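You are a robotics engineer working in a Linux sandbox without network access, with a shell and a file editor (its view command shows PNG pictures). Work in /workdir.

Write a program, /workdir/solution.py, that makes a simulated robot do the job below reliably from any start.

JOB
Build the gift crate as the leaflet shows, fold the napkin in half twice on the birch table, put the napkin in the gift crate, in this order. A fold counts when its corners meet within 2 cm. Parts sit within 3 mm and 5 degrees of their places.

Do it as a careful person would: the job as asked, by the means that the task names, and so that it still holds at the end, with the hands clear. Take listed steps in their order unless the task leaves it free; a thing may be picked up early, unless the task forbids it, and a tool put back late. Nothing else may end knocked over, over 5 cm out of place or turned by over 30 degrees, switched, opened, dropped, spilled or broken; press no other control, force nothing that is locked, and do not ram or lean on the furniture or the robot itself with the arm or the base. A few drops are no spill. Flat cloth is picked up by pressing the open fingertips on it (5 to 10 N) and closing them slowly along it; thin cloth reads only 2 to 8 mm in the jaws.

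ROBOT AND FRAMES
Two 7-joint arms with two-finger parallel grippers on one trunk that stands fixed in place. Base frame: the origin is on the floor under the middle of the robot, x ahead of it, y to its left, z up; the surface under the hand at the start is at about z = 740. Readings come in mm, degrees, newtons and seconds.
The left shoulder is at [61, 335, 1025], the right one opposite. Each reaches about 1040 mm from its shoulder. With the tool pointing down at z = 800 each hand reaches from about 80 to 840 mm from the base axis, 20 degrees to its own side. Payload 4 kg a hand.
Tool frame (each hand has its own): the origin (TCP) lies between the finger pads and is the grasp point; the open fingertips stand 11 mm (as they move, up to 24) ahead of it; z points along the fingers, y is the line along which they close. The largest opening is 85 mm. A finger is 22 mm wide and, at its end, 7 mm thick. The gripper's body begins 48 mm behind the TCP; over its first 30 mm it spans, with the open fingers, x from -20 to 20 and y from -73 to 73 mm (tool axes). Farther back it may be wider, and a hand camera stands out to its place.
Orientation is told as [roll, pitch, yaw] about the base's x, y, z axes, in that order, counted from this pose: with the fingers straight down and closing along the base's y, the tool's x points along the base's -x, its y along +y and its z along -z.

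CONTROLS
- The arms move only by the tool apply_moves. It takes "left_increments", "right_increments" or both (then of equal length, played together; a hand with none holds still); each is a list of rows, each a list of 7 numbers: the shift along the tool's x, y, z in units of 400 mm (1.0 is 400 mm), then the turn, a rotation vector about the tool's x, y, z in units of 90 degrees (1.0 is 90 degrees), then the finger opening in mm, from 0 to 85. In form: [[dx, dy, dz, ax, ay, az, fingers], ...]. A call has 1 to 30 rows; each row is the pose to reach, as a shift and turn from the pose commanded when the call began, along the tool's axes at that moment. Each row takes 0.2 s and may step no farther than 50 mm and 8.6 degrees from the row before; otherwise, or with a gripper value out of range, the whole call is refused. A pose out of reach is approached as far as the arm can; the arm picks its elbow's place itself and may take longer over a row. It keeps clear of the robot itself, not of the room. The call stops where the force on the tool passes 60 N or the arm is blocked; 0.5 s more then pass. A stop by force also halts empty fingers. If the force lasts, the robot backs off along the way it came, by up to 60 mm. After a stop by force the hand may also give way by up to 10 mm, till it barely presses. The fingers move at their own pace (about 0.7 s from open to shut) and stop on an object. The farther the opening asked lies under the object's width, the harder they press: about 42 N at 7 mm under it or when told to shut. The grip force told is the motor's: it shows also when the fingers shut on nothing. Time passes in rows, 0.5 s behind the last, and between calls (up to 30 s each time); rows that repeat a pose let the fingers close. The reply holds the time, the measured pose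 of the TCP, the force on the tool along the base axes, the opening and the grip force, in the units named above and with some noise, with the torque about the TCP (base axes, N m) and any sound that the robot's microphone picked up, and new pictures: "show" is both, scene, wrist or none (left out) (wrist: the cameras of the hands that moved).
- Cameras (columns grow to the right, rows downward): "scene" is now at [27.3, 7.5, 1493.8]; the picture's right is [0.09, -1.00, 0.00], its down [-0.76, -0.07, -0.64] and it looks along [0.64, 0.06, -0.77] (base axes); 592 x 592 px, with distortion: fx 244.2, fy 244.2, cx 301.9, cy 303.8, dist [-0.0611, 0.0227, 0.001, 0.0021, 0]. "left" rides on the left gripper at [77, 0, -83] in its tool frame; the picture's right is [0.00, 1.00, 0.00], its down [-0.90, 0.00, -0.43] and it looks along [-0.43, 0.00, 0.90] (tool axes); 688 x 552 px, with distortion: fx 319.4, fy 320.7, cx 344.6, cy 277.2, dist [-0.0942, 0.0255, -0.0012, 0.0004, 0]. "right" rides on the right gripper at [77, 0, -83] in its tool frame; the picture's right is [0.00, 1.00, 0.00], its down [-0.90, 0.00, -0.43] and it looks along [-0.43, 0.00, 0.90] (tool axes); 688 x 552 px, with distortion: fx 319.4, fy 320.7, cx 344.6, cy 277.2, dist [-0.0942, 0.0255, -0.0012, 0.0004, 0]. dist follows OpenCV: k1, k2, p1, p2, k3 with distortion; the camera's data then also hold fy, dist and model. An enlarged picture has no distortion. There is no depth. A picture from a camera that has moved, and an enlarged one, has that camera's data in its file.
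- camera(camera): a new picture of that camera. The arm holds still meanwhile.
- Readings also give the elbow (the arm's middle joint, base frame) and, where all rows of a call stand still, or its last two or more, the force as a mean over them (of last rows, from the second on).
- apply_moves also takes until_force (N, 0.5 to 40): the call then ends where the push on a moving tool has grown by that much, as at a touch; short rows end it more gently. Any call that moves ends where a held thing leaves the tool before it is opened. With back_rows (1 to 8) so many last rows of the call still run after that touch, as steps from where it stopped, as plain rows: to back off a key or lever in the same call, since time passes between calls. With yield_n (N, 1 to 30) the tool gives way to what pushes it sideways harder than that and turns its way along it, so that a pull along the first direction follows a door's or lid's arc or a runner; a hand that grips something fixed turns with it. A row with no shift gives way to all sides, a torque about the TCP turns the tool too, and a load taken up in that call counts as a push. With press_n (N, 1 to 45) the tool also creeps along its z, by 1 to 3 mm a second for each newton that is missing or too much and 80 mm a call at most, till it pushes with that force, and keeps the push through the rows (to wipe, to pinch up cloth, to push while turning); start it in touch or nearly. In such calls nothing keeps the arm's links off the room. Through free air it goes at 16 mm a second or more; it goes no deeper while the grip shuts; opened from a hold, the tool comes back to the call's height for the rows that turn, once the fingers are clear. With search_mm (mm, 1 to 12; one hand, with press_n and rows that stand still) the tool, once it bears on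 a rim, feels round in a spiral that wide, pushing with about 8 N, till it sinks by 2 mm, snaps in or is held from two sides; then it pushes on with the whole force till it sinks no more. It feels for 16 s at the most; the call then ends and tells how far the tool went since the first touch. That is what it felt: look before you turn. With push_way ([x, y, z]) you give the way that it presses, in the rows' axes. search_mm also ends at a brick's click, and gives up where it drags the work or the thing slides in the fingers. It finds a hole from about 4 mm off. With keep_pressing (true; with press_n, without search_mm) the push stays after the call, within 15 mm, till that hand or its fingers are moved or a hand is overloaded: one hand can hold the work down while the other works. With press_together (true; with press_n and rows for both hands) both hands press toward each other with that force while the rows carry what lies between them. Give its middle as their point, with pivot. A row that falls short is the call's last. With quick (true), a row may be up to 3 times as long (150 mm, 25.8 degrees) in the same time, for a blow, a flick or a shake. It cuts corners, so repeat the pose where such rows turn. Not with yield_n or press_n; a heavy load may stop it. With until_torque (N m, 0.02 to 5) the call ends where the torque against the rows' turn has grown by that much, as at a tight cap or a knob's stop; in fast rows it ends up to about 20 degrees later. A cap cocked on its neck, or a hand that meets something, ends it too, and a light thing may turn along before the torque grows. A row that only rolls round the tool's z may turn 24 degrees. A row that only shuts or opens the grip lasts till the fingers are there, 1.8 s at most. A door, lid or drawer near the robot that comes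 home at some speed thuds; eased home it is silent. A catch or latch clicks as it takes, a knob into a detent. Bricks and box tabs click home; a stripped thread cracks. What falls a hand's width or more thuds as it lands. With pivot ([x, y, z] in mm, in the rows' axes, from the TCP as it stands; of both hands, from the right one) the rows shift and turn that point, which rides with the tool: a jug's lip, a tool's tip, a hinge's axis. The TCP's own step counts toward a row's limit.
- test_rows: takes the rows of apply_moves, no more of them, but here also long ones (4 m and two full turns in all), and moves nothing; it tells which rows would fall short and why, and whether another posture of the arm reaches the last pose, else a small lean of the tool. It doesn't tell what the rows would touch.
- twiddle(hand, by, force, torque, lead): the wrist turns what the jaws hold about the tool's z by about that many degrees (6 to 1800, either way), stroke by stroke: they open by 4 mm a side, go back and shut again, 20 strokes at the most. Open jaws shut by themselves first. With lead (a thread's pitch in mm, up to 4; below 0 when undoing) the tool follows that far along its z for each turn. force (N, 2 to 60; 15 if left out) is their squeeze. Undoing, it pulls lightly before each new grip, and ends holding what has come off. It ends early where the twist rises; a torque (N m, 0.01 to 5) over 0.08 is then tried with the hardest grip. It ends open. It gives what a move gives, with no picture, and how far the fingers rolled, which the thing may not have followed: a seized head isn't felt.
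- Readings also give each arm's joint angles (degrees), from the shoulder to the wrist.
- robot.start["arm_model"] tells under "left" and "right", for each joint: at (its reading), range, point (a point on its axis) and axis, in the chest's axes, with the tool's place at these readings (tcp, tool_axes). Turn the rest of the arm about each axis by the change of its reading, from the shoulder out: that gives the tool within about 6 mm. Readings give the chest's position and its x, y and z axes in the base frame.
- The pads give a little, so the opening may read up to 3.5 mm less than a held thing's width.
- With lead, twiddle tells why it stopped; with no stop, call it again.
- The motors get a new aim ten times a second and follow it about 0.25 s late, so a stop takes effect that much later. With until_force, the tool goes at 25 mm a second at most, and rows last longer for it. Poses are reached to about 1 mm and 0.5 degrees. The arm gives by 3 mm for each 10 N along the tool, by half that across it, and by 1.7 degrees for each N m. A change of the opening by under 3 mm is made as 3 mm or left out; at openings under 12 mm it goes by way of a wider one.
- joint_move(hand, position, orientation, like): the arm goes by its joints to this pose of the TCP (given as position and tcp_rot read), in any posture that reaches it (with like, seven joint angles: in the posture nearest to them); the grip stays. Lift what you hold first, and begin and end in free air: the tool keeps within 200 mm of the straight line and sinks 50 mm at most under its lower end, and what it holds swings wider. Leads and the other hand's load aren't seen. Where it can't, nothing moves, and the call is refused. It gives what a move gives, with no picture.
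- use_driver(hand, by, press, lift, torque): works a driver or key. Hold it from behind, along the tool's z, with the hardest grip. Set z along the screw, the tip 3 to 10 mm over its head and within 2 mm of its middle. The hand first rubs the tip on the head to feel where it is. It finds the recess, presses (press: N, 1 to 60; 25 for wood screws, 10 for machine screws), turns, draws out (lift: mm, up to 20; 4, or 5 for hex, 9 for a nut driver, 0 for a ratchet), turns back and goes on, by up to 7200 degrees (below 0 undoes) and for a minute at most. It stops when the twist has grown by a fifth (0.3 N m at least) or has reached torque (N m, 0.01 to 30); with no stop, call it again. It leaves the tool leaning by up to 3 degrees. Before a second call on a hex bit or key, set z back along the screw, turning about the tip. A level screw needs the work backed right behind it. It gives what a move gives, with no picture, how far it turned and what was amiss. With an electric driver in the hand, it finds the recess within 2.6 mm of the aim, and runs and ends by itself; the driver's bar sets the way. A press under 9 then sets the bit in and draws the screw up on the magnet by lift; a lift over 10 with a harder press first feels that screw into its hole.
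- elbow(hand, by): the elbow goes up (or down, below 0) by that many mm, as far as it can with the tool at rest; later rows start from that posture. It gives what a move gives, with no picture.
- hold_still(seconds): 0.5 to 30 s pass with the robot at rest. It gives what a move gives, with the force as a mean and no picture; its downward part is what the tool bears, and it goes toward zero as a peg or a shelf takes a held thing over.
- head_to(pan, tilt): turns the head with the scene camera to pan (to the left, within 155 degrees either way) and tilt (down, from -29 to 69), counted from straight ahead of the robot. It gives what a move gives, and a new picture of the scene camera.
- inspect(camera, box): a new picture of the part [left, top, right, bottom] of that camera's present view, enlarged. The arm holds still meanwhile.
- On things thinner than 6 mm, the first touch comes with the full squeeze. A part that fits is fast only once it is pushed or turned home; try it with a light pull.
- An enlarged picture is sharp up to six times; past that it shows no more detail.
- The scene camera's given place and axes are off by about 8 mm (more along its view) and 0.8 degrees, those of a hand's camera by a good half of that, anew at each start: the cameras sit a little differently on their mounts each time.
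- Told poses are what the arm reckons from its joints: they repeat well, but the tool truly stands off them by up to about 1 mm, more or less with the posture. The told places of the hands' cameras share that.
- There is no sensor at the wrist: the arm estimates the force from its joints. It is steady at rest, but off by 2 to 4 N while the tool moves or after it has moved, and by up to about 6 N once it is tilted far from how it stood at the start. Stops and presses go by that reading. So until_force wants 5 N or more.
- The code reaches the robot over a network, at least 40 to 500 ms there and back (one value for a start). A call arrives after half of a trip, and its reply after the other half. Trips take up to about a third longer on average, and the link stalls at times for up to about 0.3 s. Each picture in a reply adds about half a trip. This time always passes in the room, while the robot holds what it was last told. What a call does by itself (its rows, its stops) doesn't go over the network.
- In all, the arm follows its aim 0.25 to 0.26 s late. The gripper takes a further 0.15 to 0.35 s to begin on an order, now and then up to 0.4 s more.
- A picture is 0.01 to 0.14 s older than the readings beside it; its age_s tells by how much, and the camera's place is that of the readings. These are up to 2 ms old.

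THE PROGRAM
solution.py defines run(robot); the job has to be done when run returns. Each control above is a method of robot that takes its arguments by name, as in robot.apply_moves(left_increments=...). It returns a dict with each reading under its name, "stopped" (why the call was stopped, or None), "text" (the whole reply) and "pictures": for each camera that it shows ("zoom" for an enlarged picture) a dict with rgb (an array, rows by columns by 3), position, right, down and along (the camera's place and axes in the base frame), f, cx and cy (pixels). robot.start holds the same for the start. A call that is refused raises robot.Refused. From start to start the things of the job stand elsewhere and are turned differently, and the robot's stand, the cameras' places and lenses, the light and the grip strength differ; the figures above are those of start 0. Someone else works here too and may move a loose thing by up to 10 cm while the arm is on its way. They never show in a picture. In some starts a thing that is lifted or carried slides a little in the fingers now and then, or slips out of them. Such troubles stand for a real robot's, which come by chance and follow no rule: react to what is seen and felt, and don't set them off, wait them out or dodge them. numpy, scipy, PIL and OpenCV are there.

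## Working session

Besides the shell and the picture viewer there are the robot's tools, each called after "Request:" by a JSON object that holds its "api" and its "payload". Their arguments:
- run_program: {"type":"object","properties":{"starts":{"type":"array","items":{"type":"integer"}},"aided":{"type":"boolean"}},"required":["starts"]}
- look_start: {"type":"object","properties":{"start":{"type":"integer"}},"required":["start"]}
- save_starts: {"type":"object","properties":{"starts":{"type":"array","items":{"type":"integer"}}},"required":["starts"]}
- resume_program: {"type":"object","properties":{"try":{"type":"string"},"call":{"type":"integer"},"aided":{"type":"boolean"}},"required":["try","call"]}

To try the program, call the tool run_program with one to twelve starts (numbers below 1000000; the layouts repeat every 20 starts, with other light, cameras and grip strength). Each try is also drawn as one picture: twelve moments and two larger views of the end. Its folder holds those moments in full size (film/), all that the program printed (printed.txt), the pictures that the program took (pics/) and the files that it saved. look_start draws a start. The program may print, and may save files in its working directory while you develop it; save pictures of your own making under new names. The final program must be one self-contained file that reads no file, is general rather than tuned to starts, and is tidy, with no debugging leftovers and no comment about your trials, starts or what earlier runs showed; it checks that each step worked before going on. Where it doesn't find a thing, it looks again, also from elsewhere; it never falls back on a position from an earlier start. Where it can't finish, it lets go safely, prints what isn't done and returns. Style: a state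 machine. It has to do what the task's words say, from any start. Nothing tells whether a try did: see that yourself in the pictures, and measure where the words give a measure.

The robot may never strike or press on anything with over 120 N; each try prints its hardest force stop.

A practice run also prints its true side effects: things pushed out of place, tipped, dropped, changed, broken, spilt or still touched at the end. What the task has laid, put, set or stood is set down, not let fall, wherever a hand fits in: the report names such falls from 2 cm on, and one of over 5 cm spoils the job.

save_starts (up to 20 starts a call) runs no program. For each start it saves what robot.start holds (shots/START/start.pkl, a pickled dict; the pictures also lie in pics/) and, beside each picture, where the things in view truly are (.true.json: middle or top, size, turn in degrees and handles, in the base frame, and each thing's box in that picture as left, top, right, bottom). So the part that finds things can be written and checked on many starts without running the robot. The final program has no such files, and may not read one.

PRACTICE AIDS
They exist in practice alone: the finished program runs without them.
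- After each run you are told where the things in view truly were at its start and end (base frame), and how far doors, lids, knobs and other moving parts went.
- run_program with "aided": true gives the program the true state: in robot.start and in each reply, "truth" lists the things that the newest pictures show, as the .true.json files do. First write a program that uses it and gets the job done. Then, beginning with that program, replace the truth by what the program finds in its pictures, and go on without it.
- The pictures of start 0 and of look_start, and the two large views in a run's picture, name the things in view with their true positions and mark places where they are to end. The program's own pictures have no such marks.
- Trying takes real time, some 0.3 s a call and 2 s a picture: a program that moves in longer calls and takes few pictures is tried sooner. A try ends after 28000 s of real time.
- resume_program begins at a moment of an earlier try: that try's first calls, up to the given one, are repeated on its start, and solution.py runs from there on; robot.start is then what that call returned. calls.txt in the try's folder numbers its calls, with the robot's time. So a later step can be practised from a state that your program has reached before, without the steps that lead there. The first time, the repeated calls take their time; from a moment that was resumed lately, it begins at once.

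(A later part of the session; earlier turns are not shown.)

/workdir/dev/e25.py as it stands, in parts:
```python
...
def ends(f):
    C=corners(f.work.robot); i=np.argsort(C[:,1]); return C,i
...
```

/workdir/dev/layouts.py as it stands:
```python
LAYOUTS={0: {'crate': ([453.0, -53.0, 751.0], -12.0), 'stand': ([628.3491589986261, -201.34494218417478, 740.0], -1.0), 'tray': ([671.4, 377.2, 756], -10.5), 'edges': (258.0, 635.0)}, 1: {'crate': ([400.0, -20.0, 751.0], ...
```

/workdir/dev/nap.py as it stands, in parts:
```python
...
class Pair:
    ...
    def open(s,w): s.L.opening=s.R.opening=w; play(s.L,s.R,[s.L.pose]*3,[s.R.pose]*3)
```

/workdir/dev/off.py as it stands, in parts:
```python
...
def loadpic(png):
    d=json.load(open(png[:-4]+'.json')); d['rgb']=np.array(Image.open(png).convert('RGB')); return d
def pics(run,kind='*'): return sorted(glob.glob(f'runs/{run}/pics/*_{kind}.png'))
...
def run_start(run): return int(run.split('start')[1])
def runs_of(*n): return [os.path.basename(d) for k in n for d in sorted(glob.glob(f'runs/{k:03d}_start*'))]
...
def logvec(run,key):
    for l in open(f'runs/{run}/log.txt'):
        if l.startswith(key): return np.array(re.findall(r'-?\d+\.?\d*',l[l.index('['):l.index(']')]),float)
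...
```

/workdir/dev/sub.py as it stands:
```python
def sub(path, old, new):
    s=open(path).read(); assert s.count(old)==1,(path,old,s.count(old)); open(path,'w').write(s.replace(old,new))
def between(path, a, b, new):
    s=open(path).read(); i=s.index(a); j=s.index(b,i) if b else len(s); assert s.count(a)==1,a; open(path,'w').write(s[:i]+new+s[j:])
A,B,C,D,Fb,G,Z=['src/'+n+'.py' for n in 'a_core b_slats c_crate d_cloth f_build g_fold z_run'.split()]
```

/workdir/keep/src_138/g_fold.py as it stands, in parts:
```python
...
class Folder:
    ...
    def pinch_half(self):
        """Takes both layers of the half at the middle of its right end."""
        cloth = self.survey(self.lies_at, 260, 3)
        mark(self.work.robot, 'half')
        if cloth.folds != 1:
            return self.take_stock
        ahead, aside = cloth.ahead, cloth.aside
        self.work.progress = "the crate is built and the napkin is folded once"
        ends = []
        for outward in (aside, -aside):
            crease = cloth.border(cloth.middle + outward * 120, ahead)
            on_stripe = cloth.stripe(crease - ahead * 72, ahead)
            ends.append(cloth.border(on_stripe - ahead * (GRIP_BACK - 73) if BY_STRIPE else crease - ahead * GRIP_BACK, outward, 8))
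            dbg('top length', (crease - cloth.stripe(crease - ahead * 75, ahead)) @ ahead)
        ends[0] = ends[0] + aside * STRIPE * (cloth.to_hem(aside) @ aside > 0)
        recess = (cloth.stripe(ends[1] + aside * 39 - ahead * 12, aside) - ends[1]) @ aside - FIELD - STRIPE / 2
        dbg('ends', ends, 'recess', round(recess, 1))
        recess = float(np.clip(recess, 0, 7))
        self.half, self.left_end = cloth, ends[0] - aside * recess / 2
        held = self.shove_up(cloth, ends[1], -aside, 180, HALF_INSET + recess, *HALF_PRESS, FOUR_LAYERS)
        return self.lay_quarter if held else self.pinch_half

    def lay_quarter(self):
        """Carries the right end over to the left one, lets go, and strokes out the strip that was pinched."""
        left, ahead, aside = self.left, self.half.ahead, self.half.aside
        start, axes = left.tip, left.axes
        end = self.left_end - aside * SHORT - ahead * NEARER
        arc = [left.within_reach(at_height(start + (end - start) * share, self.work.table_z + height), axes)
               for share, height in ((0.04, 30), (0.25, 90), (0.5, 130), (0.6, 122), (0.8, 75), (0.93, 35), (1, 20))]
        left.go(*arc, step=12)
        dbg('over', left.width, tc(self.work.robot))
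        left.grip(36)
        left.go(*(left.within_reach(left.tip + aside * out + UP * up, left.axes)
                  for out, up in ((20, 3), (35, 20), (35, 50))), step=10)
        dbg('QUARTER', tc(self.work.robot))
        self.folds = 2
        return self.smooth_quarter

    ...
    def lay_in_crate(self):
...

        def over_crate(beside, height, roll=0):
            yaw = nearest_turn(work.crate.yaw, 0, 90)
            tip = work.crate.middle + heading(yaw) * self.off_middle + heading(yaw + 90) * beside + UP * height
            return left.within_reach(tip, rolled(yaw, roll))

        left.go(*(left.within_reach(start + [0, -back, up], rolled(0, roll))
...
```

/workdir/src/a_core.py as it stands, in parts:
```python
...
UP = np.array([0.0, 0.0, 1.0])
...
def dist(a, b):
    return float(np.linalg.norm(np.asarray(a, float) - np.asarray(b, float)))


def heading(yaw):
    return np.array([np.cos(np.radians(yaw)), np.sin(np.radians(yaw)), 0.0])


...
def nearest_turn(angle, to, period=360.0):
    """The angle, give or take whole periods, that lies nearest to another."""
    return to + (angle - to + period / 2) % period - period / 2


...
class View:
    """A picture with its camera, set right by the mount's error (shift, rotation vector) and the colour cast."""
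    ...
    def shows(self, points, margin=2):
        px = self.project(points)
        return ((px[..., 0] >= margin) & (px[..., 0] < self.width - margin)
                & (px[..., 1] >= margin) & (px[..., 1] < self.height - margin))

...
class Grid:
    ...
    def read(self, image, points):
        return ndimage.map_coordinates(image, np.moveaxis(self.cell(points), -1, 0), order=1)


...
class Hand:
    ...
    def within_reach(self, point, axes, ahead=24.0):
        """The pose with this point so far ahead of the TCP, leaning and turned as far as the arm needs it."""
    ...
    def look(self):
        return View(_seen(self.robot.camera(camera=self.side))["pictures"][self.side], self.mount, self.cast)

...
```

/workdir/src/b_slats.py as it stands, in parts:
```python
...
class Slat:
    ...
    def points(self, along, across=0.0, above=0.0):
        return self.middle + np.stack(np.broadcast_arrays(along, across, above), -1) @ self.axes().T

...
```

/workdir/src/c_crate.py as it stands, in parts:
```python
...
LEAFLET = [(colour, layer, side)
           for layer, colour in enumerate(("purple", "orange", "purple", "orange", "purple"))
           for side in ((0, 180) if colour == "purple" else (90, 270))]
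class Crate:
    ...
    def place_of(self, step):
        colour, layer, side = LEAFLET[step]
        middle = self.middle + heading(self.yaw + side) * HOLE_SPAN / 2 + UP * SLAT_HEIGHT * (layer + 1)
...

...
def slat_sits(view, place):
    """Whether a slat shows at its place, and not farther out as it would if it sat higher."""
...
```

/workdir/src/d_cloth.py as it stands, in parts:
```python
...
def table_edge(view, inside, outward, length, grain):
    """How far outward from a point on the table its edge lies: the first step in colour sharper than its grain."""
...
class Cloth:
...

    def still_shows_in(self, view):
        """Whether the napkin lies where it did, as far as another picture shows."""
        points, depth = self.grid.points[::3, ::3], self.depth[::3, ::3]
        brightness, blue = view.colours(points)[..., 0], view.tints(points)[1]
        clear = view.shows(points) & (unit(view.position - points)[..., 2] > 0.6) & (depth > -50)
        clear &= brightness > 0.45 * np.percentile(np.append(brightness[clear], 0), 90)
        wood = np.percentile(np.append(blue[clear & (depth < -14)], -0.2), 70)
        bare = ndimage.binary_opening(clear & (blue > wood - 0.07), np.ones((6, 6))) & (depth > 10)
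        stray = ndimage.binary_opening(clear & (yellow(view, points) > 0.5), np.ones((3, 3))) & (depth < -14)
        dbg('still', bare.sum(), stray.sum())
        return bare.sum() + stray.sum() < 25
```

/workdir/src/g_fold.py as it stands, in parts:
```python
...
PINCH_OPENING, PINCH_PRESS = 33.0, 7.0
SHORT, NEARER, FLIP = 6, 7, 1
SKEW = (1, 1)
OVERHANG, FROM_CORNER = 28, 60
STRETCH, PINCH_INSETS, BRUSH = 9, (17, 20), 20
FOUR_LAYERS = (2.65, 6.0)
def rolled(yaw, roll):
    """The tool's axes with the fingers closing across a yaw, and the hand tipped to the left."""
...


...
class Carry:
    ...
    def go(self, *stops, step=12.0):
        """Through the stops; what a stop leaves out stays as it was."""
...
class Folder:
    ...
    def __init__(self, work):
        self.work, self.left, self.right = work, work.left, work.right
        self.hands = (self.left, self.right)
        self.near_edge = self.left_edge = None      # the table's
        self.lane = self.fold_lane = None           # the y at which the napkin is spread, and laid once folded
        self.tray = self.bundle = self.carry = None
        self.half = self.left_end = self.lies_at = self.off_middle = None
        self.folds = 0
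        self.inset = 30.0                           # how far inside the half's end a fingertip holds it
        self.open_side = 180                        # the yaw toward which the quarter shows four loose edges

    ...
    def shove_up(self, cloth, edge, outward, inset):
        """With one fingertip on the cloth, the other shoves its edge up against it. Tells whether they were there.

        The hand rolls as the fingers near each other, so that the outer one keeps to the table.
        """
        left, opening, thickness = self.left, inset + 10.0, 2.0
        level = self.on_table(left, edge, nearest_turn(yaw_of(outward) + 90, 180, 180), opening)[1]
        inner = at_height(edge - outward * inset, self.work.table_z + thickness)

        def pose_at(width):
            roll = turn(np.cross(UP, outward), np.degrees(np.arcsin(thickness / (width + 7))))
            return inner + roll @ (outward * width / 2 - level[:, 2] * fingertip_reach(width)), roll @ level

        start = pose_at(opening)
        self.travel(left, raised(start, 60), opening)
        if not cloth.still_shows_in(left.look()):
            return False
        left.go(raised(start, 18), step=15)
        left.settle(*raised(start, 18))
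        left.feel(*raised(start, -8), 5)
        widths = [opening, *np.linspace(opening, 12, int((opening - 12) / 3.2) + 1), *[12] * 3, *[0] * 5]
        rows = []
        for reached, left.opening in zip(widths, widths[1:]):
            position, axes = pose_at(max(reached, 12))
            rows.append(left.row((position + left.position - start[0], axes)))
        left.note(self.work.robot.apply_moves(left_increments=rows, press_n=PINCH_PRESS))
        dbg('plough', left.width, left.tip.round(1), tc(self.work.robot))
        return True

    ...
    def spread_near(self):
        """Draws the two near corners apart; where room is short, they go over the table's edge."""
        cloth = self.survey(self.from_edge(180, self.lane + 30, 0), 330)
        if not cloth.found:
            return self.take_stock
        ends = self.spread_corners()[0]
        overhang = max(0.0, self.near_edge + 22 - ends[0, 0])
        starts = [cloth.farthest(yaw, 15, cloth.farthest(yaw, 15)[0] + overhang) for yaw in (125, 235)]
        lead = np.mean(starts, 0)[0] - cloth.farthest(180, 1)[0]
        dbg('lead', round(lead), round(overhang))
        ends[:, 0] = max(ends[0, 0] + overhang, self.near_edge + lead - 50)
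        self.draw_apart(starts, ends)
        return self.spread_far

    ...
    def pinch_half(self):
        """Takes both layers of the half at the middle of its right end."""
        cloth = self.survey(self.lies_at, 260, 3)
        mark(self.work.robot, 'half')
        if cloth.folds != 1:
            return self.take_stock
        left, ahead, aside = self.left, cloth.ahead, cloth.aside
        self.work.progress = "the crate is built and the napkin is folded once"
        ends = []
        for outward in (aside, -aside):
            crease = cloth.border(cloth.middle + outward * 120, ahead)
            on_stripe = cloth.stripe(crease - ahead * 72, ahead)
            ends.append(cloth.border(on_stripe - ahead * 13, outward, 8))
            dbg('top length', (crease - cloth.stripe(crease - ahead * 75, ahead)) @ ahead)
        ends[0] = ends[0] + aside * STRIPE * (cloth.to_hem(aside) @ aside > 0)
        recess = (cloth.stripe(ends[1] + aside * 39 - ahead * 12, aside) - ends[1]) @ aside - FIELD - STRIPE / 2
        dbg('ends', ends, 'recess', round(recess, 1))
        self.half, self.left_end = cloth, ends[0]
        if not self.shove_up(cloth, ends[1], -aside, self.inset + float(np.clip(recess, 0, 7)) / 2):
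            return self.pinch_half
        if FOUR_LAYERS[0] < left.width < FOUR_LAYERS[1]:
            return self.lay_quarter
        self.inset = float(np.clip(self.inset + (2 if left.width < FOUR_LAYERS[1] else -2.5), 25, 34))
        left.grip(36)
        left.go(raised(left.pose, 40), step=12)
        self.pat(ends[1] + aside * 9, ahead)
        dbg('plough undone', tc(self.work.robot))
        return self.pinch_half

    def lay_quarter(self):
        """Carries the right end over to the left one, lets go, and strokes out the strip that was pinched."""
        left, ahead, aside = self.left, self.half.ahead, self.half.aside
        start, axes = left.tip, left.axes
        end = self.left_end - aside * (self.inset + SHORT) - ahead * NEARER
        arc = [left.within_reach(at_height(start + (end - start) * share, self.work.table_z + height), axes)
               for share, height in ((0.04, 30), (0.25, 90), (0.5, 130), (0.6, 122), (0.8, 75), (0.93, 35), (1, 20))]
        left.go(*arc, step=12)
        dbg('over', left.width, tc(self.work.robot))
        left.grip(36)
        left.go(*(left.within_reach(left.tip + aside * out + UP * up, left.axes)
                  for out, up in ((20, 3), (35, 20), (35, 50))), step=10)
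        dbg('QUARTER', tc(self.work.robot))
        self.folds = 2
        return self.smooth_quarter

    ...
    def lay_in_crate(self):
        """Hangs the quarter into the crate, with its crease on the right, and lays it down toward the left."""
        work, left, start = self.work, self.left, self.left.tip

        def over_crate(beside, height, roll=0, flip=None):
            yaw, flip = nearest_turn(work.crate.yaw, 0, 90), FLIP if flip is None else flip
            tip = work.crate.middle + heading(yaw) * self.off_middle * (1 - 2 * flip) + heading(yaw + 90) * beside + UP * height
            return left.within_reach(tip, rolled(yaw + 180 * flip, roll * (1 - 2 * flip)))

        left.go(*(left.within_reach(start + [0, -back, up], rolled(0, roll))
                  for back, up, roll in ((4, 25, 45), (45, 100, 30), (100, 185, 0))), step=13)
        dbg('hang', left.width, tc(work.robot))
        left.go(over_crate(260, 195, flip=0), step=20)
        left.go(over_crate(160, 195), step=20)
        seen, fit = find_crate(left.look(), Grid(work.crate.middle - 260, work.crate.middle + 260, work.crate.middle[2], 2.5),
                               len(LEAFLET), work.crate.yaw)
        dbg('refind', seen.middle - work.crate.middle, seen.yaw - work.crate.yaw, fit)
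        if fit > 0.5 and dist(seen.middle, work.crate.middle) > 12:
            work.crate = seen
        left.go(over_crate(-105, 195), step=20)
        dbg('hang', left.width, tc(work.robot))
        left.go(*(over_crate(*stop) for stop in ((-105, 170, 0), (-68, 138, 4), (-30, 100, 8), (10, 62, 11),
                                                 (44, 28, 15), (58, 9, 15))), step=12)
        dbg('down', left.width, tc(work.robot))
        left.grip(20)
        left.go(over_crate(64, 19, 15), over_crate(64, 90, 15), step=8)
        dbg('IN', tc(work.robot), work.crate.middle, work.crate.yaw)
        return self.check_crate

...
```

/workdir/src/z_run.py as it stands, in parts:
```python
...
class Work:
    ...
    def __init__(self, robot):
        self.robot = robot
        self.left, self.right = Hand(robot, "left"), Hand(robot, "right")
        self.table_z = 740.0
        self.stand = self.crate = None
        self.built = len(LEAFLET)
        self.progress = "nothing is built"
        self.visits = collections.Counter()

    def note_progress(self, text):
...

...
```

```bash
cd /workdir; cat dev/off.py | head -70; cat dev/util.py | head -70
```

```text
import json,glob,os,pickle,sys,time
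import numpy as np
from PIL import Image
def loadpic(png):
    d=json.load(open(png[:-4]+'.json')); d['rgb']=np.array(Image.open(png).convert('RGB')); return d
def pics(run,kind='*'): return sorted(glob.glob(f'runs/{run}/pics/*_{kind}.png'))
def truth(s): return json.load(open(f'shots/{s%20}/pics/000_scene.true.json'))['things']
for f in sorted(glob.glob('src/*.py')): exec(compile(open(f).read(),f,'exec'))
np.set_printoptions(precision=2,suppress=True,linewidth=200)
def save(name,img):
    img=np.asarray(img)
    if img.dtype!=np.uint8: img=np.clip(img,0,255).astype(np.uint8)
    Image.fromarray(img).save(name)
def tile(ims,cols):
    h=max(i.shape[0] for i in ims); w=max(i.shape[1] for i in ims); rows=(len(ims)+cols-1)//cols
    W=np.zeros((rows*h,cols*w,3),np.uint8)
    for k,i in enumerate(ims):
        if i.ndim==2: i=np.dstack([i]*3)
        W[(k//cols)*h:(k//cols)*h+i.shape[0],(k%cols)*w:(k%cols)*w+i.shape[1]]=np.clip(i,0,255)
    return W
import re
def run_mount(run):
    for l in open(f'runs/{run}/log.txt'):
        if l.startswith('mount'): return np.array(re.findall(r'-?\d+\.?\d*',l[l.index('['):l.index(']')]),float)
def run_start(run): return int(run.split('start')[1])
def runs_of(*n): return [os.path.basename(d) for k in n for d in sorted(glob.glob(f'runs/{k:03d}_start*'))]
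def tslat(t):
    c=np.array(t['centre'])+UP*4.8; return Slat(t['name'].split()[0],[c+heading(t['yaw'])*104*e for e in (-1,1)])
def tcrate(s):
    c=[t for t in truth(s) if t['name']=='gift crate' and 'centre' in t][0]; return Crate(at_height(c['centre'],751),c['yaw']+90)
def tstand(s):
    l=[t for t in truth(s) if t['name']=='crate leaflet'][0]; a=l['yaw']+90
    return Stand(at_height(np.array(l['centre'])-heading(a)*93-heading(a+90)*210,740),a)
def tool_of(v):
    told=np.column_stack([v.picture[k] for k in ("right","down","along")])
    a=np.radians(25.5); C=np.array([[0,1,0],[-np.cos(a),0,-np.sin(a)],[-np.sin(a),0,np.cos(a)]]).T
    axes=told@C.T; return np.array(v.picture['position'])-axes@[77,0,-83],axes
def held_pics(run):
    m=run_mount(run); P=pics(run,'right'); cast=colour_cast(View(loadpic(P[2]),m),tstand(run_start(run))); out=[]
    for p in P:
        z=json.load(open(p[:-4]+'.json'))['position'][2]
        if 885<z<945:
            v=View(loadpic(p),m,cast); pos,ax=tool_of(v); v.name=p
            for c in ('purple','orange'):
                if paint(v,pos+np.array([[x,y,17] for x in (30,50,70) for y in (-5,5)])@ax.T,c).mean()>0.8: out.append((v,(pos,ax),c))
    return out
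def logvec(run,key):
    for l in open(f'runs/{run}/log.txt'):
        if l.startswith(key): return np.array(re.findall(r'-?\d+\.?\d*',l[l.index('['):l.index(']')]),float)
def lviews(run,kind='left'): 
    out=[]
    for p in pics(run,kind):
        v=View(loadpic(p),logvec(run,'mount L'),logvec(run,'cast')); v.name=p; out.append(v)
    return out
def up(img): return img[::-1,::-1]
def thing(r,name):
    for t in r.get('truth',[]):
        if t['name']==name and 'centre' in t: return t
def nap(r):
    t=thing(r,'napkin')
    return None if t is None else (np.array(t['own_corners']).astype(int).tolist(),t['top_z'],t['lies_open'])
def dbg(*a):
    with open('log.txt','a') as f: print(*a,file=f)
def st(h): return f"t={h.reply['time_s']} {h.side} p={h.position} rot={h.reply[h.side+'_tcp_rot']} F={h.reply[h.side+'_ft_force']} w={h.width} q={np.round(h.joints).astype(int).tolist()} stop={h.stopped and h.stopped[:90]}"
np.set_printoptions(precision=2,suppress=True,linewidth=200)
def tc(robot):
    if 'truth' not in robot.start: return ''
    _seen(robot.camera(camera='scene')); return tl()
LAST={}
def _seen(r):
    LAST['r']=r; return r
def tl():
    t=thing(LAST['r'],'napkin')
    if t is None: return 'unseen'
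    C=np.array(t['own_corners']); return f"T{C.round().astype(int).tolist()} d03={dist(C[0],C[3]):.0f} d12={dist(C[1],C[2]):.0f} all={max(dist(a,b) for a in C for b in C):.0f}"
def drive(work,state):
    try:
        while state:
            work.visits[state.__name__] += 1
            if work.visits[state.__name__] > 8: raise Trouble(f"{state.__name__} keeps failing")
            try:
                dbg('-', state.__name__); state = state()
            except Interrupted as why:
                dbg('INTERRUPTED', why); state = state.__self__.recover
    except Trouble as trouble:
        dbg('TROUBLE',trouble)
def restore(robot,built=0):
    w=Work(robot); w.built=built
    c=thing(robot.camera(camera='scene'),'gift crate')
    S=min(SAVED,key=lambda s:dist(s['crate'][0][:2],c['centre'][:2])) if c else SAVED[0]
    w.crate=Crate(*S['crate']); w.stand=Stand(*S['stand']); f=Folder(w)
    if S['mount']:
        w.left.mount=np.array(S['mount']); w.left.cast=np.array(S['cast']); f.near_edge,f.left_edge,f.lane=S['edges']; f.tray=Tray(*S['tray'])
        w.right.mount=np.array(S['mountR']); w.right.cast=np.array(S['castR']); dbg('mount',w.right.mount,w.right.cast)
        dbg('mount L',w.left.mount); dbg('cast',w.left.cast); dbg('edges',*S['edges']); dbg('tray',f.tray.middle,f.tray.yaw)
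    return w,f
def spy(robot,P,half=90):
    v=View(robot.camera(camera='scene')['pictures']['scene'])
    u,w=v.project(np.array(P,float)); u=np.clip(u,half,592-half); w=np.clip(w,half,592-half)
    robot.inspect(camera='scene',box=[int(u-half),int(w-half),int(u+half),int(w+half)])
def shake(carry,v,n=2,hold=2):
    rows=[]
    for k in range(n):
        for sg in (1,-1): rows+=[carry.poses(carry.stop+np.r_[np.array(v)*sg,0,0,0])]*hold
    rows+=[carry.poses(carry.stop)]*4
    s=command_all(dict(zip(carry.hands,zip(*rows))),quick=True); dbg('shake',v,hold,s,[h.width for h in carry.hands],tc(carry.hands[0].robot))
def corners(robot): return np.array(thing(robot.camera(camera='scene'),'napkin')['own_corners'],float)
def unpinch(f,hands,opening,press=5):
    rows=[[0.0]*6+[float(x)] for x in (0,0,*np.arange(12,opening+1,3),opening,opening)]
    r=f.work.robot.apply_moves(**{h.side+'_increments':rows for h in hands},**({'press_n':press} if press else {}))
    for h in hands: h.note(r); h.opening=opening
def mark(robot,name): dbg('MARK',name,robot.hold_still(seconds=0.5)['time_s'])
def ts(robot,slat):
    if 'truth' not in robot.start or slat is None: return ''
    T=[t for t in LAST['r'].get('truth',[]) if t['name']==slat.colour+' slat']
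    if not T: return 'unseen'
    t=min(T,key=lambda t:dist(t['centre'],slat.middle)); e=(slat.middle-UP*4.5-t['centre'])@slat.axes()
    return f"ERR {e.round(1)} dyaw {nearest_turn(yaw_of(slat.along)-t['yaw'],0,180):.1f} tilt {np.degrees(slat.along[2]):.0f}/{t['tilt']} z{t['foot_top_z']}"
```

```bash
cd /workdir; cat > dev/t30.py <<'F'
exec(open('dev/off.py').read())
exec(open('dev/layouts.py').read())
OUT=[]
def dbg(*a): OUT.append(a[1:])
for r in runs_of(138,136,134):
    t=open(f'runs/{r}/log.txt').read()
    if 'take_by_faces' not in t: continue
    e=LAYOUTS[run_start(r)%20]['edges']; est=[float(x) for x in re.search(r'edges (.*)',t).group(1).split()]
    cam=np.array(re.search(r'take_by_faces\ncam \[(.*?)\]',t).group(1).split(),float)
    for p in pics(r,'left'):
        d=json.load(open(p[:-4]+'.json'))
        if dist(d['position'],cam)<0.5:
            v=View(loadpic(p),logvec(r,'mount L'),logvec(r,'cast'))
            i=np.array([est[0]+290,est[1]-45,740]); l=i[1]+table_edge(v,i,heading(90),90,0.08)
            print(r,'far err %.1f close err %.1f'%(est[1]-e[1],l-e[1]),OUT[-1]); break
F
python3 dev/t30.py
```

```text
138_start316 far err -0.6 close err 4.4 (np.float32(0.29), np.float32(0.01))
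138_start317 far err 1.0 close err 4.0 (np.float32(0.3), np.float32(0.0))
138_start319 far err 0.0 close err 5.0 (np.float32(0.35), np.float32(0.01))
138_start320 far err -1.6 close err 3.4 (np.float32(0.3), np.float32(0.0))
138_start321 far err -0.1 close err 4.9 (np.float32(0.31), np.float32(0.0))
138_start322 far err 0.4 close err 4.4 (np.float32(0.34), np.float32(0.0))
138_start323 far err 1.7 close err 4.7 (np.float32(0.35), np.float32(0.01))
138_start332 far err 0.1 close err 6.1 (np.float32(0.35), np.float32(0.01))
138_start333 far err 0.1 close err 3.1 (np.float32(0.29), np.float32(0.01))
138_start335 far err -2.4 close err 2.6 (np.float32(0.32), np.float32(0.0))
138_start336 far err -2.5 close err 3.5 (np.float32(0.36), np.float32(0.0))
136_start287 far err 0.4 close err 3.4 (np.float32(0.33), np.float32(0.0))
136_start294 far err -3.2 close err 4.8 (np.float32(0.33), np.float32(0.0))
136_start299 far err -1.3 close err 2.7 (np.float32(0.35), np.float32(0.01))
136_start300 far err -1.4 close err 2.6 (np.float32(0.36), np.float32(0.01))
136_start302 far err -0.8 close err 4.2 (np.float32(0.31), np.float32(0.01))
136_start303 far err -1.3 close err 3.7 (np.float32(0.32), np.float32(0.0))
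134_start280 far err -0.3 close err 3.7 (np.float32(0.34), np.float32(0.01))
134_start281 far err 0.2 close err 4.2 (np.float32(0.34), np.float32(0.0))
134_start282 far err 0.6 close err 3.6 (np.float32(0.37), np.float32(0.01))
134_start283 far err 0.6 close err 2.6 (np.float32(0.34), np.float32(0.0))
134_start284 far err -3.5 close err 3.5 (np.float32(0.35), np.float32(0.01))
134_start285 far err -1.1 close err 4.9 (np.float32(0.36), np.float32(0.01))
134_start286 far err -0.6 close err 2.4 (np.float32(0.34), np.float32(0.0))
134_start288 far err -0.7 close err 4.3 (np.float32(0.34), np.float32(0.01))
134_start289 far err 0.6 close err 4.6 (np.float32(0.28), np.float32(0.0))
134_start290 far err -0.9 close err 4.1 (np.float32(0.38), np.float32(0.0))
134_start291 far err -1.0 close err 4.0 (np.float32(0.34), np.float32(0.01))
```

```bash
cd /workdir; python3 - <<'F'
exec(open('dev/sub.py').read())
sub(G,"SHORT, NEARER, FLIP = 6, 7, 1\nSKEW = (1, 1)\nOVERHANG, FROM_CORNER = 28, 60\nSTRETCH, PINCH_INSETS, BRUSH = 9, (17, 20), 20",
      "SHORT, NEARER, HALF_INSET = 36, 7, 30\nSKEW = (1, 4.5)\nOVERHANG, FROM_CORNER = 25, 56\nSTRETCH, PINCH_INSETS, BRUSH = 9, (17, 17), 20")
sub(G,"        self.inset = 30.0                           # how far inside the half's end a fingertip holds it\n","")
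sub(G,"""        self.half, self.left_end = cloth, ends[0]
        if not self.shove_up(cloth, ends[1], -aside, self.inset + float(np.clip(recess, 0, 7)) / 2):
""","""        recess = float(np.clip(recess, 0, 7))
        self.half, self.left_end = cloth, ends[0] - aside * recess / 2
        if not self.shove_up(cloth, ends[1], -aside, HALF_INSET + recess):
""")
sub(G,"        self.inset = float(np.clip(self.inset + (2 if left.width < FOUR_LAYERS[1] else -2.5), 25, 34))\n","")
sub(G,"aside * (self.inset + SHORT)","aside * SHORT")
sub(G,"""        def over_crate(beside, height, roll=0, flip=None):
            yaw, flip = nearest_turn(work.crate.yaw, 0, 90), FLIP if flip is None else flip
            tip = work.crate.middle + heading(yaw) * self.off_middle * (1 - 2 * flip) + heading(yaw + 90) * beside + UP * height
            return left.within_reach(tip, rolled(yaw + 180 * flip, roll * (1 - 2 * flip)))
""","""        def over_crate(beside, height, roll=0):
            yaw = nearest_turn(work.crate.yaw, 0, 90)
            tip = work.crate.middle + heading(yaw) * self.off_middle + heading(yaw + 90) * beside + UP * height
            return left.within_reach(tip, rolled(yaw, roll))
""")
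sub(G,"        left.go(over_crate(260, 195, flip=0), step=20)\n","")
sub(G,"""        if not cloth.still_shows_in(left.look()):
            return self.take_by_faces""","""        if not cloth.still_shows_in(left.look(), self.left_edge - 10):
            return self.take_by_faces""")
sub(D,'''    def still_shows_in(self, view):
        """Whether the napkin lies where it did, as far as another picture shows."""''','''    def still_shows_in(self, view, last_y=np.inf):
        """Whether the napkin lies where it did, as far as another picture shows."""''')
sub(D,"& (depth > -50)\n","& (depth > -50) & (points[..., 1] < last_y)\n")
sub(Z,"        self.built = len(LEAFLET)\n","")
F
grep -n "\.built" src/*.py | head; bash dev/full "ORDER=list(range(20)); VARS=[dict(SKEW=(1,4.5)),dict(SKEW=(1,2))]"; cat src/f_build.py
```

```text
src/f_build.py:65:        for slat in find_slats(view, grid, self.built()):
src/f_build.py:174:        near = [slat for slat in find_slats(view, grid, self.built(), [self.colour])
src/f_build.py:202:        slat = find_stray_slat(views, grid, self.colour, self.built() + self.loose)
src/f_build.py:224:        for wall in self.built():


# ---------------------------------------------------------------- building the crate

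SLAT_OPENING = 26.0     # the open fingers fit between two slats in a row
GRIP_DEPTH = 7.5        # how far the fingertips reach down a slat's sides
GRIP_OFFSET = 18.0      # from the slat's middle toward the camera, which then sees a hole
LEAST_GRIP = 5.0        # the jaws read at least this much with a slat between them
CARRY_HEIGHT = 112.0    # of the TCP over the table: a held slat passes over the pegs

# Where the right hand looks for things from, as (x, y, height over the table); the first two mostly show all.
STATIONS = [(450, -380, 320), (430, -100, 320), (380, -560, 320), (620, -430, 330), (330, -200, 320), (420, 120, 320)]


def planned_hold(colour, offset, lean):
    """A slat in the tool's frame, gripped off its middle and with the hand leaning along it."""
    along, down = turn([0, 1, 0], lean)[:, [0, 2]].T
    middle = fingertip_reach(SLAT_WIDTH) * UP + down * (11 * abs(along[2]) - GRIP_DEPTH) - along * offset
    return Slat(colour, [middle + along * HOLE_SPAN / 2 * end for end in (-1, 1)])


def pose_for(slat, hold):
    """The tool's pose at which a slat held that way lies at the given place."""
    axes = slat.axes() @ hold.axes(-UP).T
    return slat.middle - axes @ hold.middle, axes


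def raised(pose, by):
    return pose[0] + UP * by, pose[1]


class Builder:
    """The states that build the crate with the right hand. Each returns the state that follows."""

    def __init__(self, work, then):
        self.work, self.hand, self.then = work, work.right, then
        self.step = 0           # slats in place
        self.loose = []         # slats seen lying about
        self.strays = []        # those of them that have come to lie where none was before
        self.blocked = []       # points beside which the fingers did not get down
        self.slat = self.hold = self.grasp = self.opening = self.place = None
        self.misses = 0

    @property
    def colour(self):
        return LEAFLET[self.step][0]

    def built(self):
        return [self.work.crate.place_of(step) for step in range(self.step)]

    def travel(self, pose, opening=None):
        balls = HAND_BALLS
        if self.hold:
            balls = np.vstack([balls, np.column_stack([np.linspace(*self.hold.holes, 7), np.full(7, 16.0)])])
        self.work.travel(self.hand, pose, self.work.table_z + CARRY_HEIGHT, opening, balls)

    def look_from(self, station):
        x, y, height = station
        self.travel((np.array([x, y, self.work.table_z + height], float), tool_axes(-90)), 85)
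        return self.hand.look()

    def note_slats(self, view):
        """Adds the slats in a view to those known; of two sightings the more complete one is kept."""
        grid = Grid((150, -750), (900, 350), self.work.table_z + 15, 2.5)
        for slat in find_slats(view, grid, self.built()):
            twins = [other for other in self.loose if slat.matches(other)]
            if not twins or dist(*slat.holes) > dist(*twins[0].holes) + 8:
                self.loose = [k for k in self.loose if k not in twins] + [slat]

    def get_to_know(self):
        """Finds the slats, sets the hand's camera right by their holes, and finds the leaflet."""
        work, views = self.work, []
        self.loose = []
        self.hand.cast = colour_cast(self.look_from(STATIONS[-1]), np.array([410, 205, work.table_z]))
        for station in STATIONS:
            views.append(self.look_from(station))
            self.note_slats(views[-1])
            if len(views) >= 2 and len(self.loose) >= 6:
                stand, fit = find_stand(views, work.table_z)
                if fit > 0.5:
                    break
        else:
            raise Trouble("the slats or the leaflet were not found")
        work.stand = stand
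        middle = np.median([slat.middle for slat in self.loose], 0)
        for yaw, lean, shift in ((-90, 20, (20, 40, 125)), (-130, -22, (30, 0, 175)), (-180, 0, (0, 0, 145)),
                                 (-20, 0, (0, 0, 165)), (-90, 0, (20, 20, 145))):
            self.travel((middle + shift, tool_axes(yaw, lean)))
            views.append(self.hand.look())
        mount, holes = calibrate(views[-5:], self.loose)
        dbg('mount', mount, len(holes), np.median(holes[:, 2]), 'stand', work.stand.corner, fit, self.hand.cast)
        if len(holes) < 8:
            return self.get_to_know
        self.hand.mount = mount
        work.table_z = float(np.median(holes[:, 2])) - SLAT_HEIGHT - BOARD_HEIGHT
        self.loose = []
        for view in views[:-5]:
            view.set_mount(mount)
            self.note_slats(view)
        work.stand, _ = find_stand(views[:-5], work.table_z)
        work.locate_crate(self.hand, 0, -90, views[1:2])
        return self.choose_slat

    def survey(self):
        """Looks for the loose slats anew."""
        before, self.loose, self.blocked = self.loose, [], []
        for station in STATIONS:
            self.note_slats(self.look_from(station))
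            if len(self.loose) >= len(LEAFLET) - self.step and any(k.colour == self.colour for k in self.loose):
                break
        if not any(slat.colour == self.colour for slat in self.loose):
            raise Trouble(f"no loose {self.colour} slat was found")
        self.strays = [slat for slat in self.loose if not any(slat.matches(other) for other in before)]
        return self.choose_slat

    def best_grasp(self, slat, room=None):
        """The cheapest way to take a slat, as (cost, slat with its second hole on the camera's side, hold).

        room tells how far the nearest other thing lies from the fingers' middle, for a slat and a place along it.
        """
        best = (np.inf, None, None)
        for way, offset, lean in itertools.product((slat, slat.reversed()),
                                                   (GRIP_OFFSET, 32, 0, -35, 60, -70, 85, -90, 110, -110),
                                                   (0, 12, -12, 20, -20, 28, -28, -36)):
            hold = planned_hold(slat.colour, offset, lean)
            position, axes = pose_for(way, hold)
            cost = abs(offset - GRIP_OFFSET) / 40 + abs(lean) / 10 + 4 * (not self.fit_to_place(hold))
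            cost += abs(self.hand.wrist_yaw(axes) + 110) / 200
            cost += sum(8 * max(0.0, 1 - dist(way.points(offset)[:2], spot[:2]) / 130) for spot in self.blocked)
            tried = any(dist(way.points(offset)[:2], spot[:2]) < 25 for spot in self.blocked)
            if tried or cost >= best[0] or not self.hand.reaches(position, axes):
                continue
            cost += max(0.0, 14 - self.work.stand.gap_to_hand(position, axes)) * 1.5
            if self.work.crate.covers(position + axes @ [77, 0, -83], 35) and lean > 12:
                cost += 6
            if room:
                cost += np.interp(room(way, offset), [0, 18, 23], [30, 2, 0])
            if cost < best[0]:
                best = (cost, way, hold)
        return best

    @staticmethod
    def fit_to_place(hold):
        """Whether a slat held this way can be measured and threaded onto the pegs."""
        return 5 < -hold.middle[0] < 55 and abs(hold.along[2]) < 0.16 and hold.middle[2] < 26

    def choose_slat(self):
        """Chooses the easiest slat of the colour that the leaflet asks for next. Strays go first: they lie on top."""
        self.work.keep_posture(self.hand)
        fitting = [slat for slat in self.loose if slat.colour == self.colour]
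        fitting = [slat for slat in fitting if slat in self.strays] or fitting
        if not fitting:
            return self.survey
        middle = np.median([slat.middle for slat in self.loose], 0)
        plans = [(self.best_grasp(slat), slat) for slat in fitting]
        (cost, way, _), chosen = min(plans, key=lambda plan: plan[0][0] + dist(plan[1].middle, middle) / 200)
        if way is None:
            raise Trouble("a slat lies out of reach")
        self.loose.remove(chosen)
        self.slat = way
        return self.inspect_slat

    def look_at_slat(self, aside, height):
        """A picture from above the slat, as low as the arm and the leaflet allow, and the slat in it."""
        axes = tool_axes(yaw_of(self.slat.along) + 180)
        shifts = np.array([1, -1, 0.5, -0.5, 0]) * aside * np.sign(self.slat.axes()[0, 1] + 1e-6)
        for distance, shift in itertools.product(height + np.arange(0, 200, 20), shifts):
            pose = self.hand.within_reach(self.slat.points(0.0, shift), axes, distance)
            if self.work.stand.gap_to_hand(*pose) > 18:
                break
        self.travel(pose, 80)
        view = self.hand.look()
        grid = Grid(self.slat.middle - 190, self.slat.middle + 190, self.slat.middle[2], 1.5)
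        near = [slat for slat in find_slats(view, grid, self.built(), [self.colour])
                if self.slat.gap_to(slat.holes).mean() < 20]
        seen = min(near, key=lambda slat: self.slat.gap_to(slat.holes).mean(), default=None)
        if seen and dist(seen.middle, self.slat.middle) > 10:
            self.slat, self.blocked = seen if seen.along @ self.slat.along > 0 else seen.reversed(), []
        return view, seen

    def inspect_slat(self):
        """Measures the chosen slat from two sides and plans the grasp."""
        tries = self.work.visits["inspect_slat"]
        sightings = [self.look_at_slat(55 * (-1) ** tries, 145), self.look_at_slat(0, 100 + 10 * tries)]
        slat = all(rough for _, rough in sightings) and measure_slat(sightings)
        if not slat:
            dbg('not measured', [r and r.holes for _, r in sightings])
            return self.search_round_slat if any(rough for _, rough in sightings) else self.survey
        return self.plan_grasp(slat, [sightings[1][0]])

    def search_round(self, point):
        """Looks at a place from four sides, for a slat that lies askew or on its edge."""
        views = []
        for yaw, roll in ((-90, -25), (-90, 25), (-180, 25), (-180, -25)):
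            for share in (1, 0.5, 0, -0.5):
                pose = self.hand.within_reach(point, turn(heading(yaw), roll * share) @ tool_axes(yaw), 220)
                if self.work.stand.gap_to_hand(*pose) > 25:
                    break
            self.travel(pose, 85)
            views.append(self.hand.look())
        grid = Grid(point - 210, point + 210, self.work.table_z, 2.5)
        slat = find_stray_slat(views, grid, self.colour, self.built() + self.loose)
        dbg('stray', slat and slat.holes.ravel(), ts(self.work.robot, slat))
        if slat and dist(slat.middle[:2], point[:2]) > 130:
            self.slat = slat
            return self.inspect_slat
        return self.plan_grasp(slat, views) if slat else self.survey

    def search_round_slat(self):
        return self.search_round(self.slat.middle)

    def search_crate(self):
        return self.search_round(self.work.crate.middle + UP * 20)

    def plan_grasp(self, slat, views):
        """Chooses where to grip a slat, and how wide to open, by the room beside it."""
        crate = self.work.crate
        grid = Grid(slat.middle - 150, slat.middle + 150, slat.middle[2], 1.0)
        taken = np.min([np.maximum(paint(view, grid.points, "purple"), paint(view, grid.points, "orange"))
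                        for view in views], 0) > 0.5
        taken &= slat.middle[2] < self.work.table_z + BOARD_HEIGHT + SLAT_HEIGHT * 1.5
        taken = ndimage.binary_opening(taken & (slat.gap_to(grid.points) > 2.5) & ~crate.covers(grid.points, 10),
                                       iterations=2)
        for wall in self.built():
            taken |= (wall.gap_to(grid.points) == 0) & (wall.middle[2] > slat.middle[2] - SLAT_HEIGHT / 2)
        for peg in crate.pegs():
            taken |= np.linalg.norm((grid.points - peg)[..., :2], axis=-1) < 8
        taken[0, 0] = True
        gaps = ndimage.distance_transform_edt(~taken)

        def room(way, offset):
            return grid.read(gaps, way.points(offset + np.array([-4.0, 4.0]))).min()

        cost, self.slat, self.grasp = self.best_grasp(slat, room)
        if self.slat is None:
            raise Trouble("a slat lies out of reach")
        if cost > 20 or len(self.blocked) >= 3:
            return self.draw_slat_out
        self.opening = float(np.clip(2 * room(self.slat, -self.grasp.middle @ self.grasp.along) - 19, 19, SLAT_OPENING))
        dbg('slat', self.colour, self.slat.holes.ravel(), 'cost', cost, 'hold', self.grasp.middle, self.grasp.along, self.opening)
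        return self.take_slat

    def draw_slat_out(self):
        """With the shut fingertips on a slat that is hemmed in, slides it away from the crate till its end is free."""
        hand, slat = self.hand, self.best_grasp(self.slat)[1] or self.slat
        shift = slat.along * np.sign(slat.along @ (slat.middle - self.work.crate.middle)) * 55
        axes = tool_axes(yaw_of(slat.along) + 180)
        start = hand.within_reach(slat.middle, axes)
        self.travel(raised(start, 15), 0)
        hand.feel(*raised(start, -6), 5)
        hand.command(hand.path([(hand.position + shift, hand.axes)], 5), press_n=4)
        hand.go(raised(hand.pose, 45), step=20)
        self.slat, self.blocked = Slat(slat.colour, slat.holes + shift), []
        return self.inspect_slat

    def take_slat(self):
        hand, pose = self.hand, pose_for(self.slat, self.grasp)
        self.travel(raised(pose, 45), self.opening)
        hand.go(raised(pose, 16), step=20)
        hand.settle(*raised(pose, 16))
        hand.feel(*pose)
        dbg('down', pose[0], st(hand))
        if hand.position[2] > pose[0][2] + 3.5:
            self.blocked.append(hand.position + hand.axes[:, 2] * fingertip_reach(SLAT_OPENING))
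            hand.go(raised(pose, 45))
            return self.inspect_slat
        hand.grip(0)
        dbg('grip', st(hand))
        if not LEAST_GRIP < hand.width < SLAT_WIDTH + 2.5:
            hand.grip(self.opening)
            hand.go(raised(pose, 45))
            return self.check_slat
        self.hold, self.blocked = self.grasp, []
        hand.go(raised(pose, 25), step=12)
        return self.carry_on()

    @property
    def on_edge(self):
        """Whether the held slat is gripped by its faces, as when it lay on its edge."""
        return self.hand.width < (SLAT_WIDTH + SLAT_HEIGHT) / 2

    def carry_on(self):
        return self.aim_slat if self.fit_to_place(self.hold) and not self.on_edge else self.regrip_slat

    def check_hold(self, view):
        """Measures how the slat lies in the fingers. Tells whether it is fit to be threaded."""
        if self.hand.width < LEAST_GRIP:
            raise Interrupted("the slat has left the fingers")
        self.hold, whole = see_held_slat(view, self.hand.pose, self.hold) or (self.hold, False)
        dbg('held', self.hold.middle, self.hold.along * 100, whole)
        return whole and self.fit_to_place(self.hold)

    def regrip_slat(self):
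        """Sets the slat down left of the crate, to take it again in the usual way. One on its edge is tipped over."""
        work, hand, on_edge = self.work, self.hand, self.on_edge
        if abs(self.hold.along[2]) < 0.16 and not on_edge:
            self.check_hold(hand.look())
        middle = np.array([work.stand.corner[0] - 215, work.crate.middle[1] + 225, work.table_z + SLAT_HEIGHT])
        ways = [Slat(self.colour, middle + np.outer([-1, 1], heading(yaw)) * HOLE_SPAN / 2) for yaw in (0, 180)]
        ways = [way for way in ways if hand.reaches(*pose_for(way, self.hold))
                and work.stand.gap_to_hand(*pose_for(way, self.hold)) > 14]
        if not ways:
            raise Trouble("there is no place to set a slat down")
        self.slat = min(ways, key=lambda way: abs(hand.wrist_yaw(pose_for(way, self.hold)[1]) - hand.wrist_yaw(hand.axes)))
        position, axes = pose = pose_for(self.slat, self.hold)
        self.travel(raised(pose, 55))
        hand.go(raised(pose, 30), step=20)
        hand.feel(*raised(pose, -4))
        dbg('set down', pose[0], st(hand))
        hand.grip(SLAT_OPENING)
        self.hold = None
        if on_edge:
            hand.go(*((position + [0, aside, up], axes) for aside, up in ((0, 9), (7, 9), (26, 16))), step=2)
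        hand.go(raised(hand.pose, 45), step=20)
        return self.inspect_slat

    def aim_slat(self):
        """Measures the slat and the pegs in one picture, from over the crate's middle."""
        work, hand = self.work, self.hand
        side = work.crate.place_of(self.step)
        way = min((side, side.reversed()), key=lambda way: abs(hand.wrist_yaw(pose_for(way, self.hold)[1]) + 135))
        over_middle = Slat(self.colour, way.holes - way.middle + at_height(work.crate.middle, work.table_z + 98))
        position, axes = pose_for(over_middle, planned_hold(self.colour, 0, 0))
        self.travel((position + axes[:, 0] * GRIP_OFFSET, axes))
        view = hand.look()
        if not self.check_hold(view):
            return self.regrip_slat
        near = [k for k, peg in enumerate(work.crate.pegs()) if (peg - work.crate.middle) @ way.along > 0]
        if not work.measure_crate(hand, view, work.crate, self.step, 4, near):
            work.locate_crate(hand, self.step, hand.wrist_yaw(hand.axes))
            if dist(work.crate.place_of(self.step).holes, side.holes) > 6:
                return self.aim_slat
        self.place = work.crate.place_of(self.step)
        if self.place.along @ way.along < 0:
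            self.place = self.place.reversed()
        return self.thread_slat

    def thread_slat(self):
        """Lowers the slat until the pegs' tips stand in its holes, and checks that they do."""
        hand, crate = self.hand, self.work.crate
        position, axes = pose_for(self.place, self.hold)
        if self.misses > 1:
            position = position + heading(110 * self.misses) * 1.5
        on_tips = crate.middle[2] + PEG_HEIGHT + SLAT_HEIGHT - self.place.middle[2]
        above = raised((position, axes), on_tips + 6)
        hand.go((at_height(position, max(hand.position[2], above[0][2])), axes), above, step=25)
        hand.settle(*above)
        dbg('hover', hand.position - above[0], np.degrees(Rotation.from_matrix(axes @ hand.axes.T).as_rotvec()))
        before = self.hold
        hand.feel(*raised((position, axes), on_tips - 11))
        dbg('thread', hand.position - position, on_tips, st(hand))
        view = hand.look()
        fit_to_go_on = self.check_hold(view)
        height = hand.position[2] - position[2]
        peg = at_height(self.place.holes[1], crate.middle[2])
        in_hole = peg_in_hole(view, peg, self.place.middle[2] + height)
        dbg('in hole', in_hole)
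        if fit_to_go_on and height < on_tips - 6 and abs(self.hold.along[2] - before.along[2]) < 0.045 and in_hole > 0.1:
            return self.seat_slat
        self.misses += 1
        hand.go(raised((position, axes), on_tips + 25), step=10)
        return self.aim_slat

    def seat_slat(self):
        """Lowers the slat along the pegs until it rests, and lets go."""
        hand = self.hand
        seat = at_height(hand.position, pose_for(self.place, self.hold)[0][2])
        for _ in range(3):
            hand.feel(seat - UP * 2, hand.axes, 7, 3.5)
            dbg('seat', hand.position - seat, st(hand))
            if hand.position[2] < seat[2] + 2.5:
                break
        hand.grip(SLAT_OPENING)
        self.hold = None
        hand.go(raised(hand.pose, 20), step=10)
        return self.check_slat

    def check_slat(self):
        """Looks at the crate from above: every slat so far has to sit in its place."""
        work = self.work
        yaw = nearest_turn(yaw_of(work.crate.place_of(self.step).along), -135, 180)
        view = work.locate_crate(self.hand, self.step + 1, yaw)
        if not slat_sits(view, work.crate.place_of(self.step)):
            dbg('does not sit')
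            return self.search_crate
        self.step, self.misses = self.step + 1, 0
        work.note_progress(f"{self.step} of {len(LEAFLET)} slats are in place")
        return self.choose_slat if self.step < len(LEAFLET) else self.then

    def recover(self):
        """After a stopped move: carries on with the slat if it is still held, else looks where it has gone."""
        self.work.reset_arm(self.hand)
        if self.hold and self.hand.width > LEAST_GRIP:
            return self.carry_on()
        self.hold = None
        return self.check_slat if self.work.crate else self.get_to_know
```

```bash
cd /workdir; python3 - <<'F'
exec(open('dev/sub.py').read())
sub(G,"""        if not cloth.found:
            return self.take_stock
        work.note_progress("the napkin lies in the crate")
        return None
""","""        if not cloth.found:
            return self.take_stock
        work.progress = "the crate was built and the napkin is in it"
        dbg('final', cloth.folds, [slat_sits(view, work.crate.place_of(step)) for step in range(-4, 0)])
        return None
""")
F
bash dev/full "ORDER=list(range(20)); VARS=[dict(SKEW=(1,4.5)),dict(SKEW=(1,2))]"
```

```text
(no output)
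```

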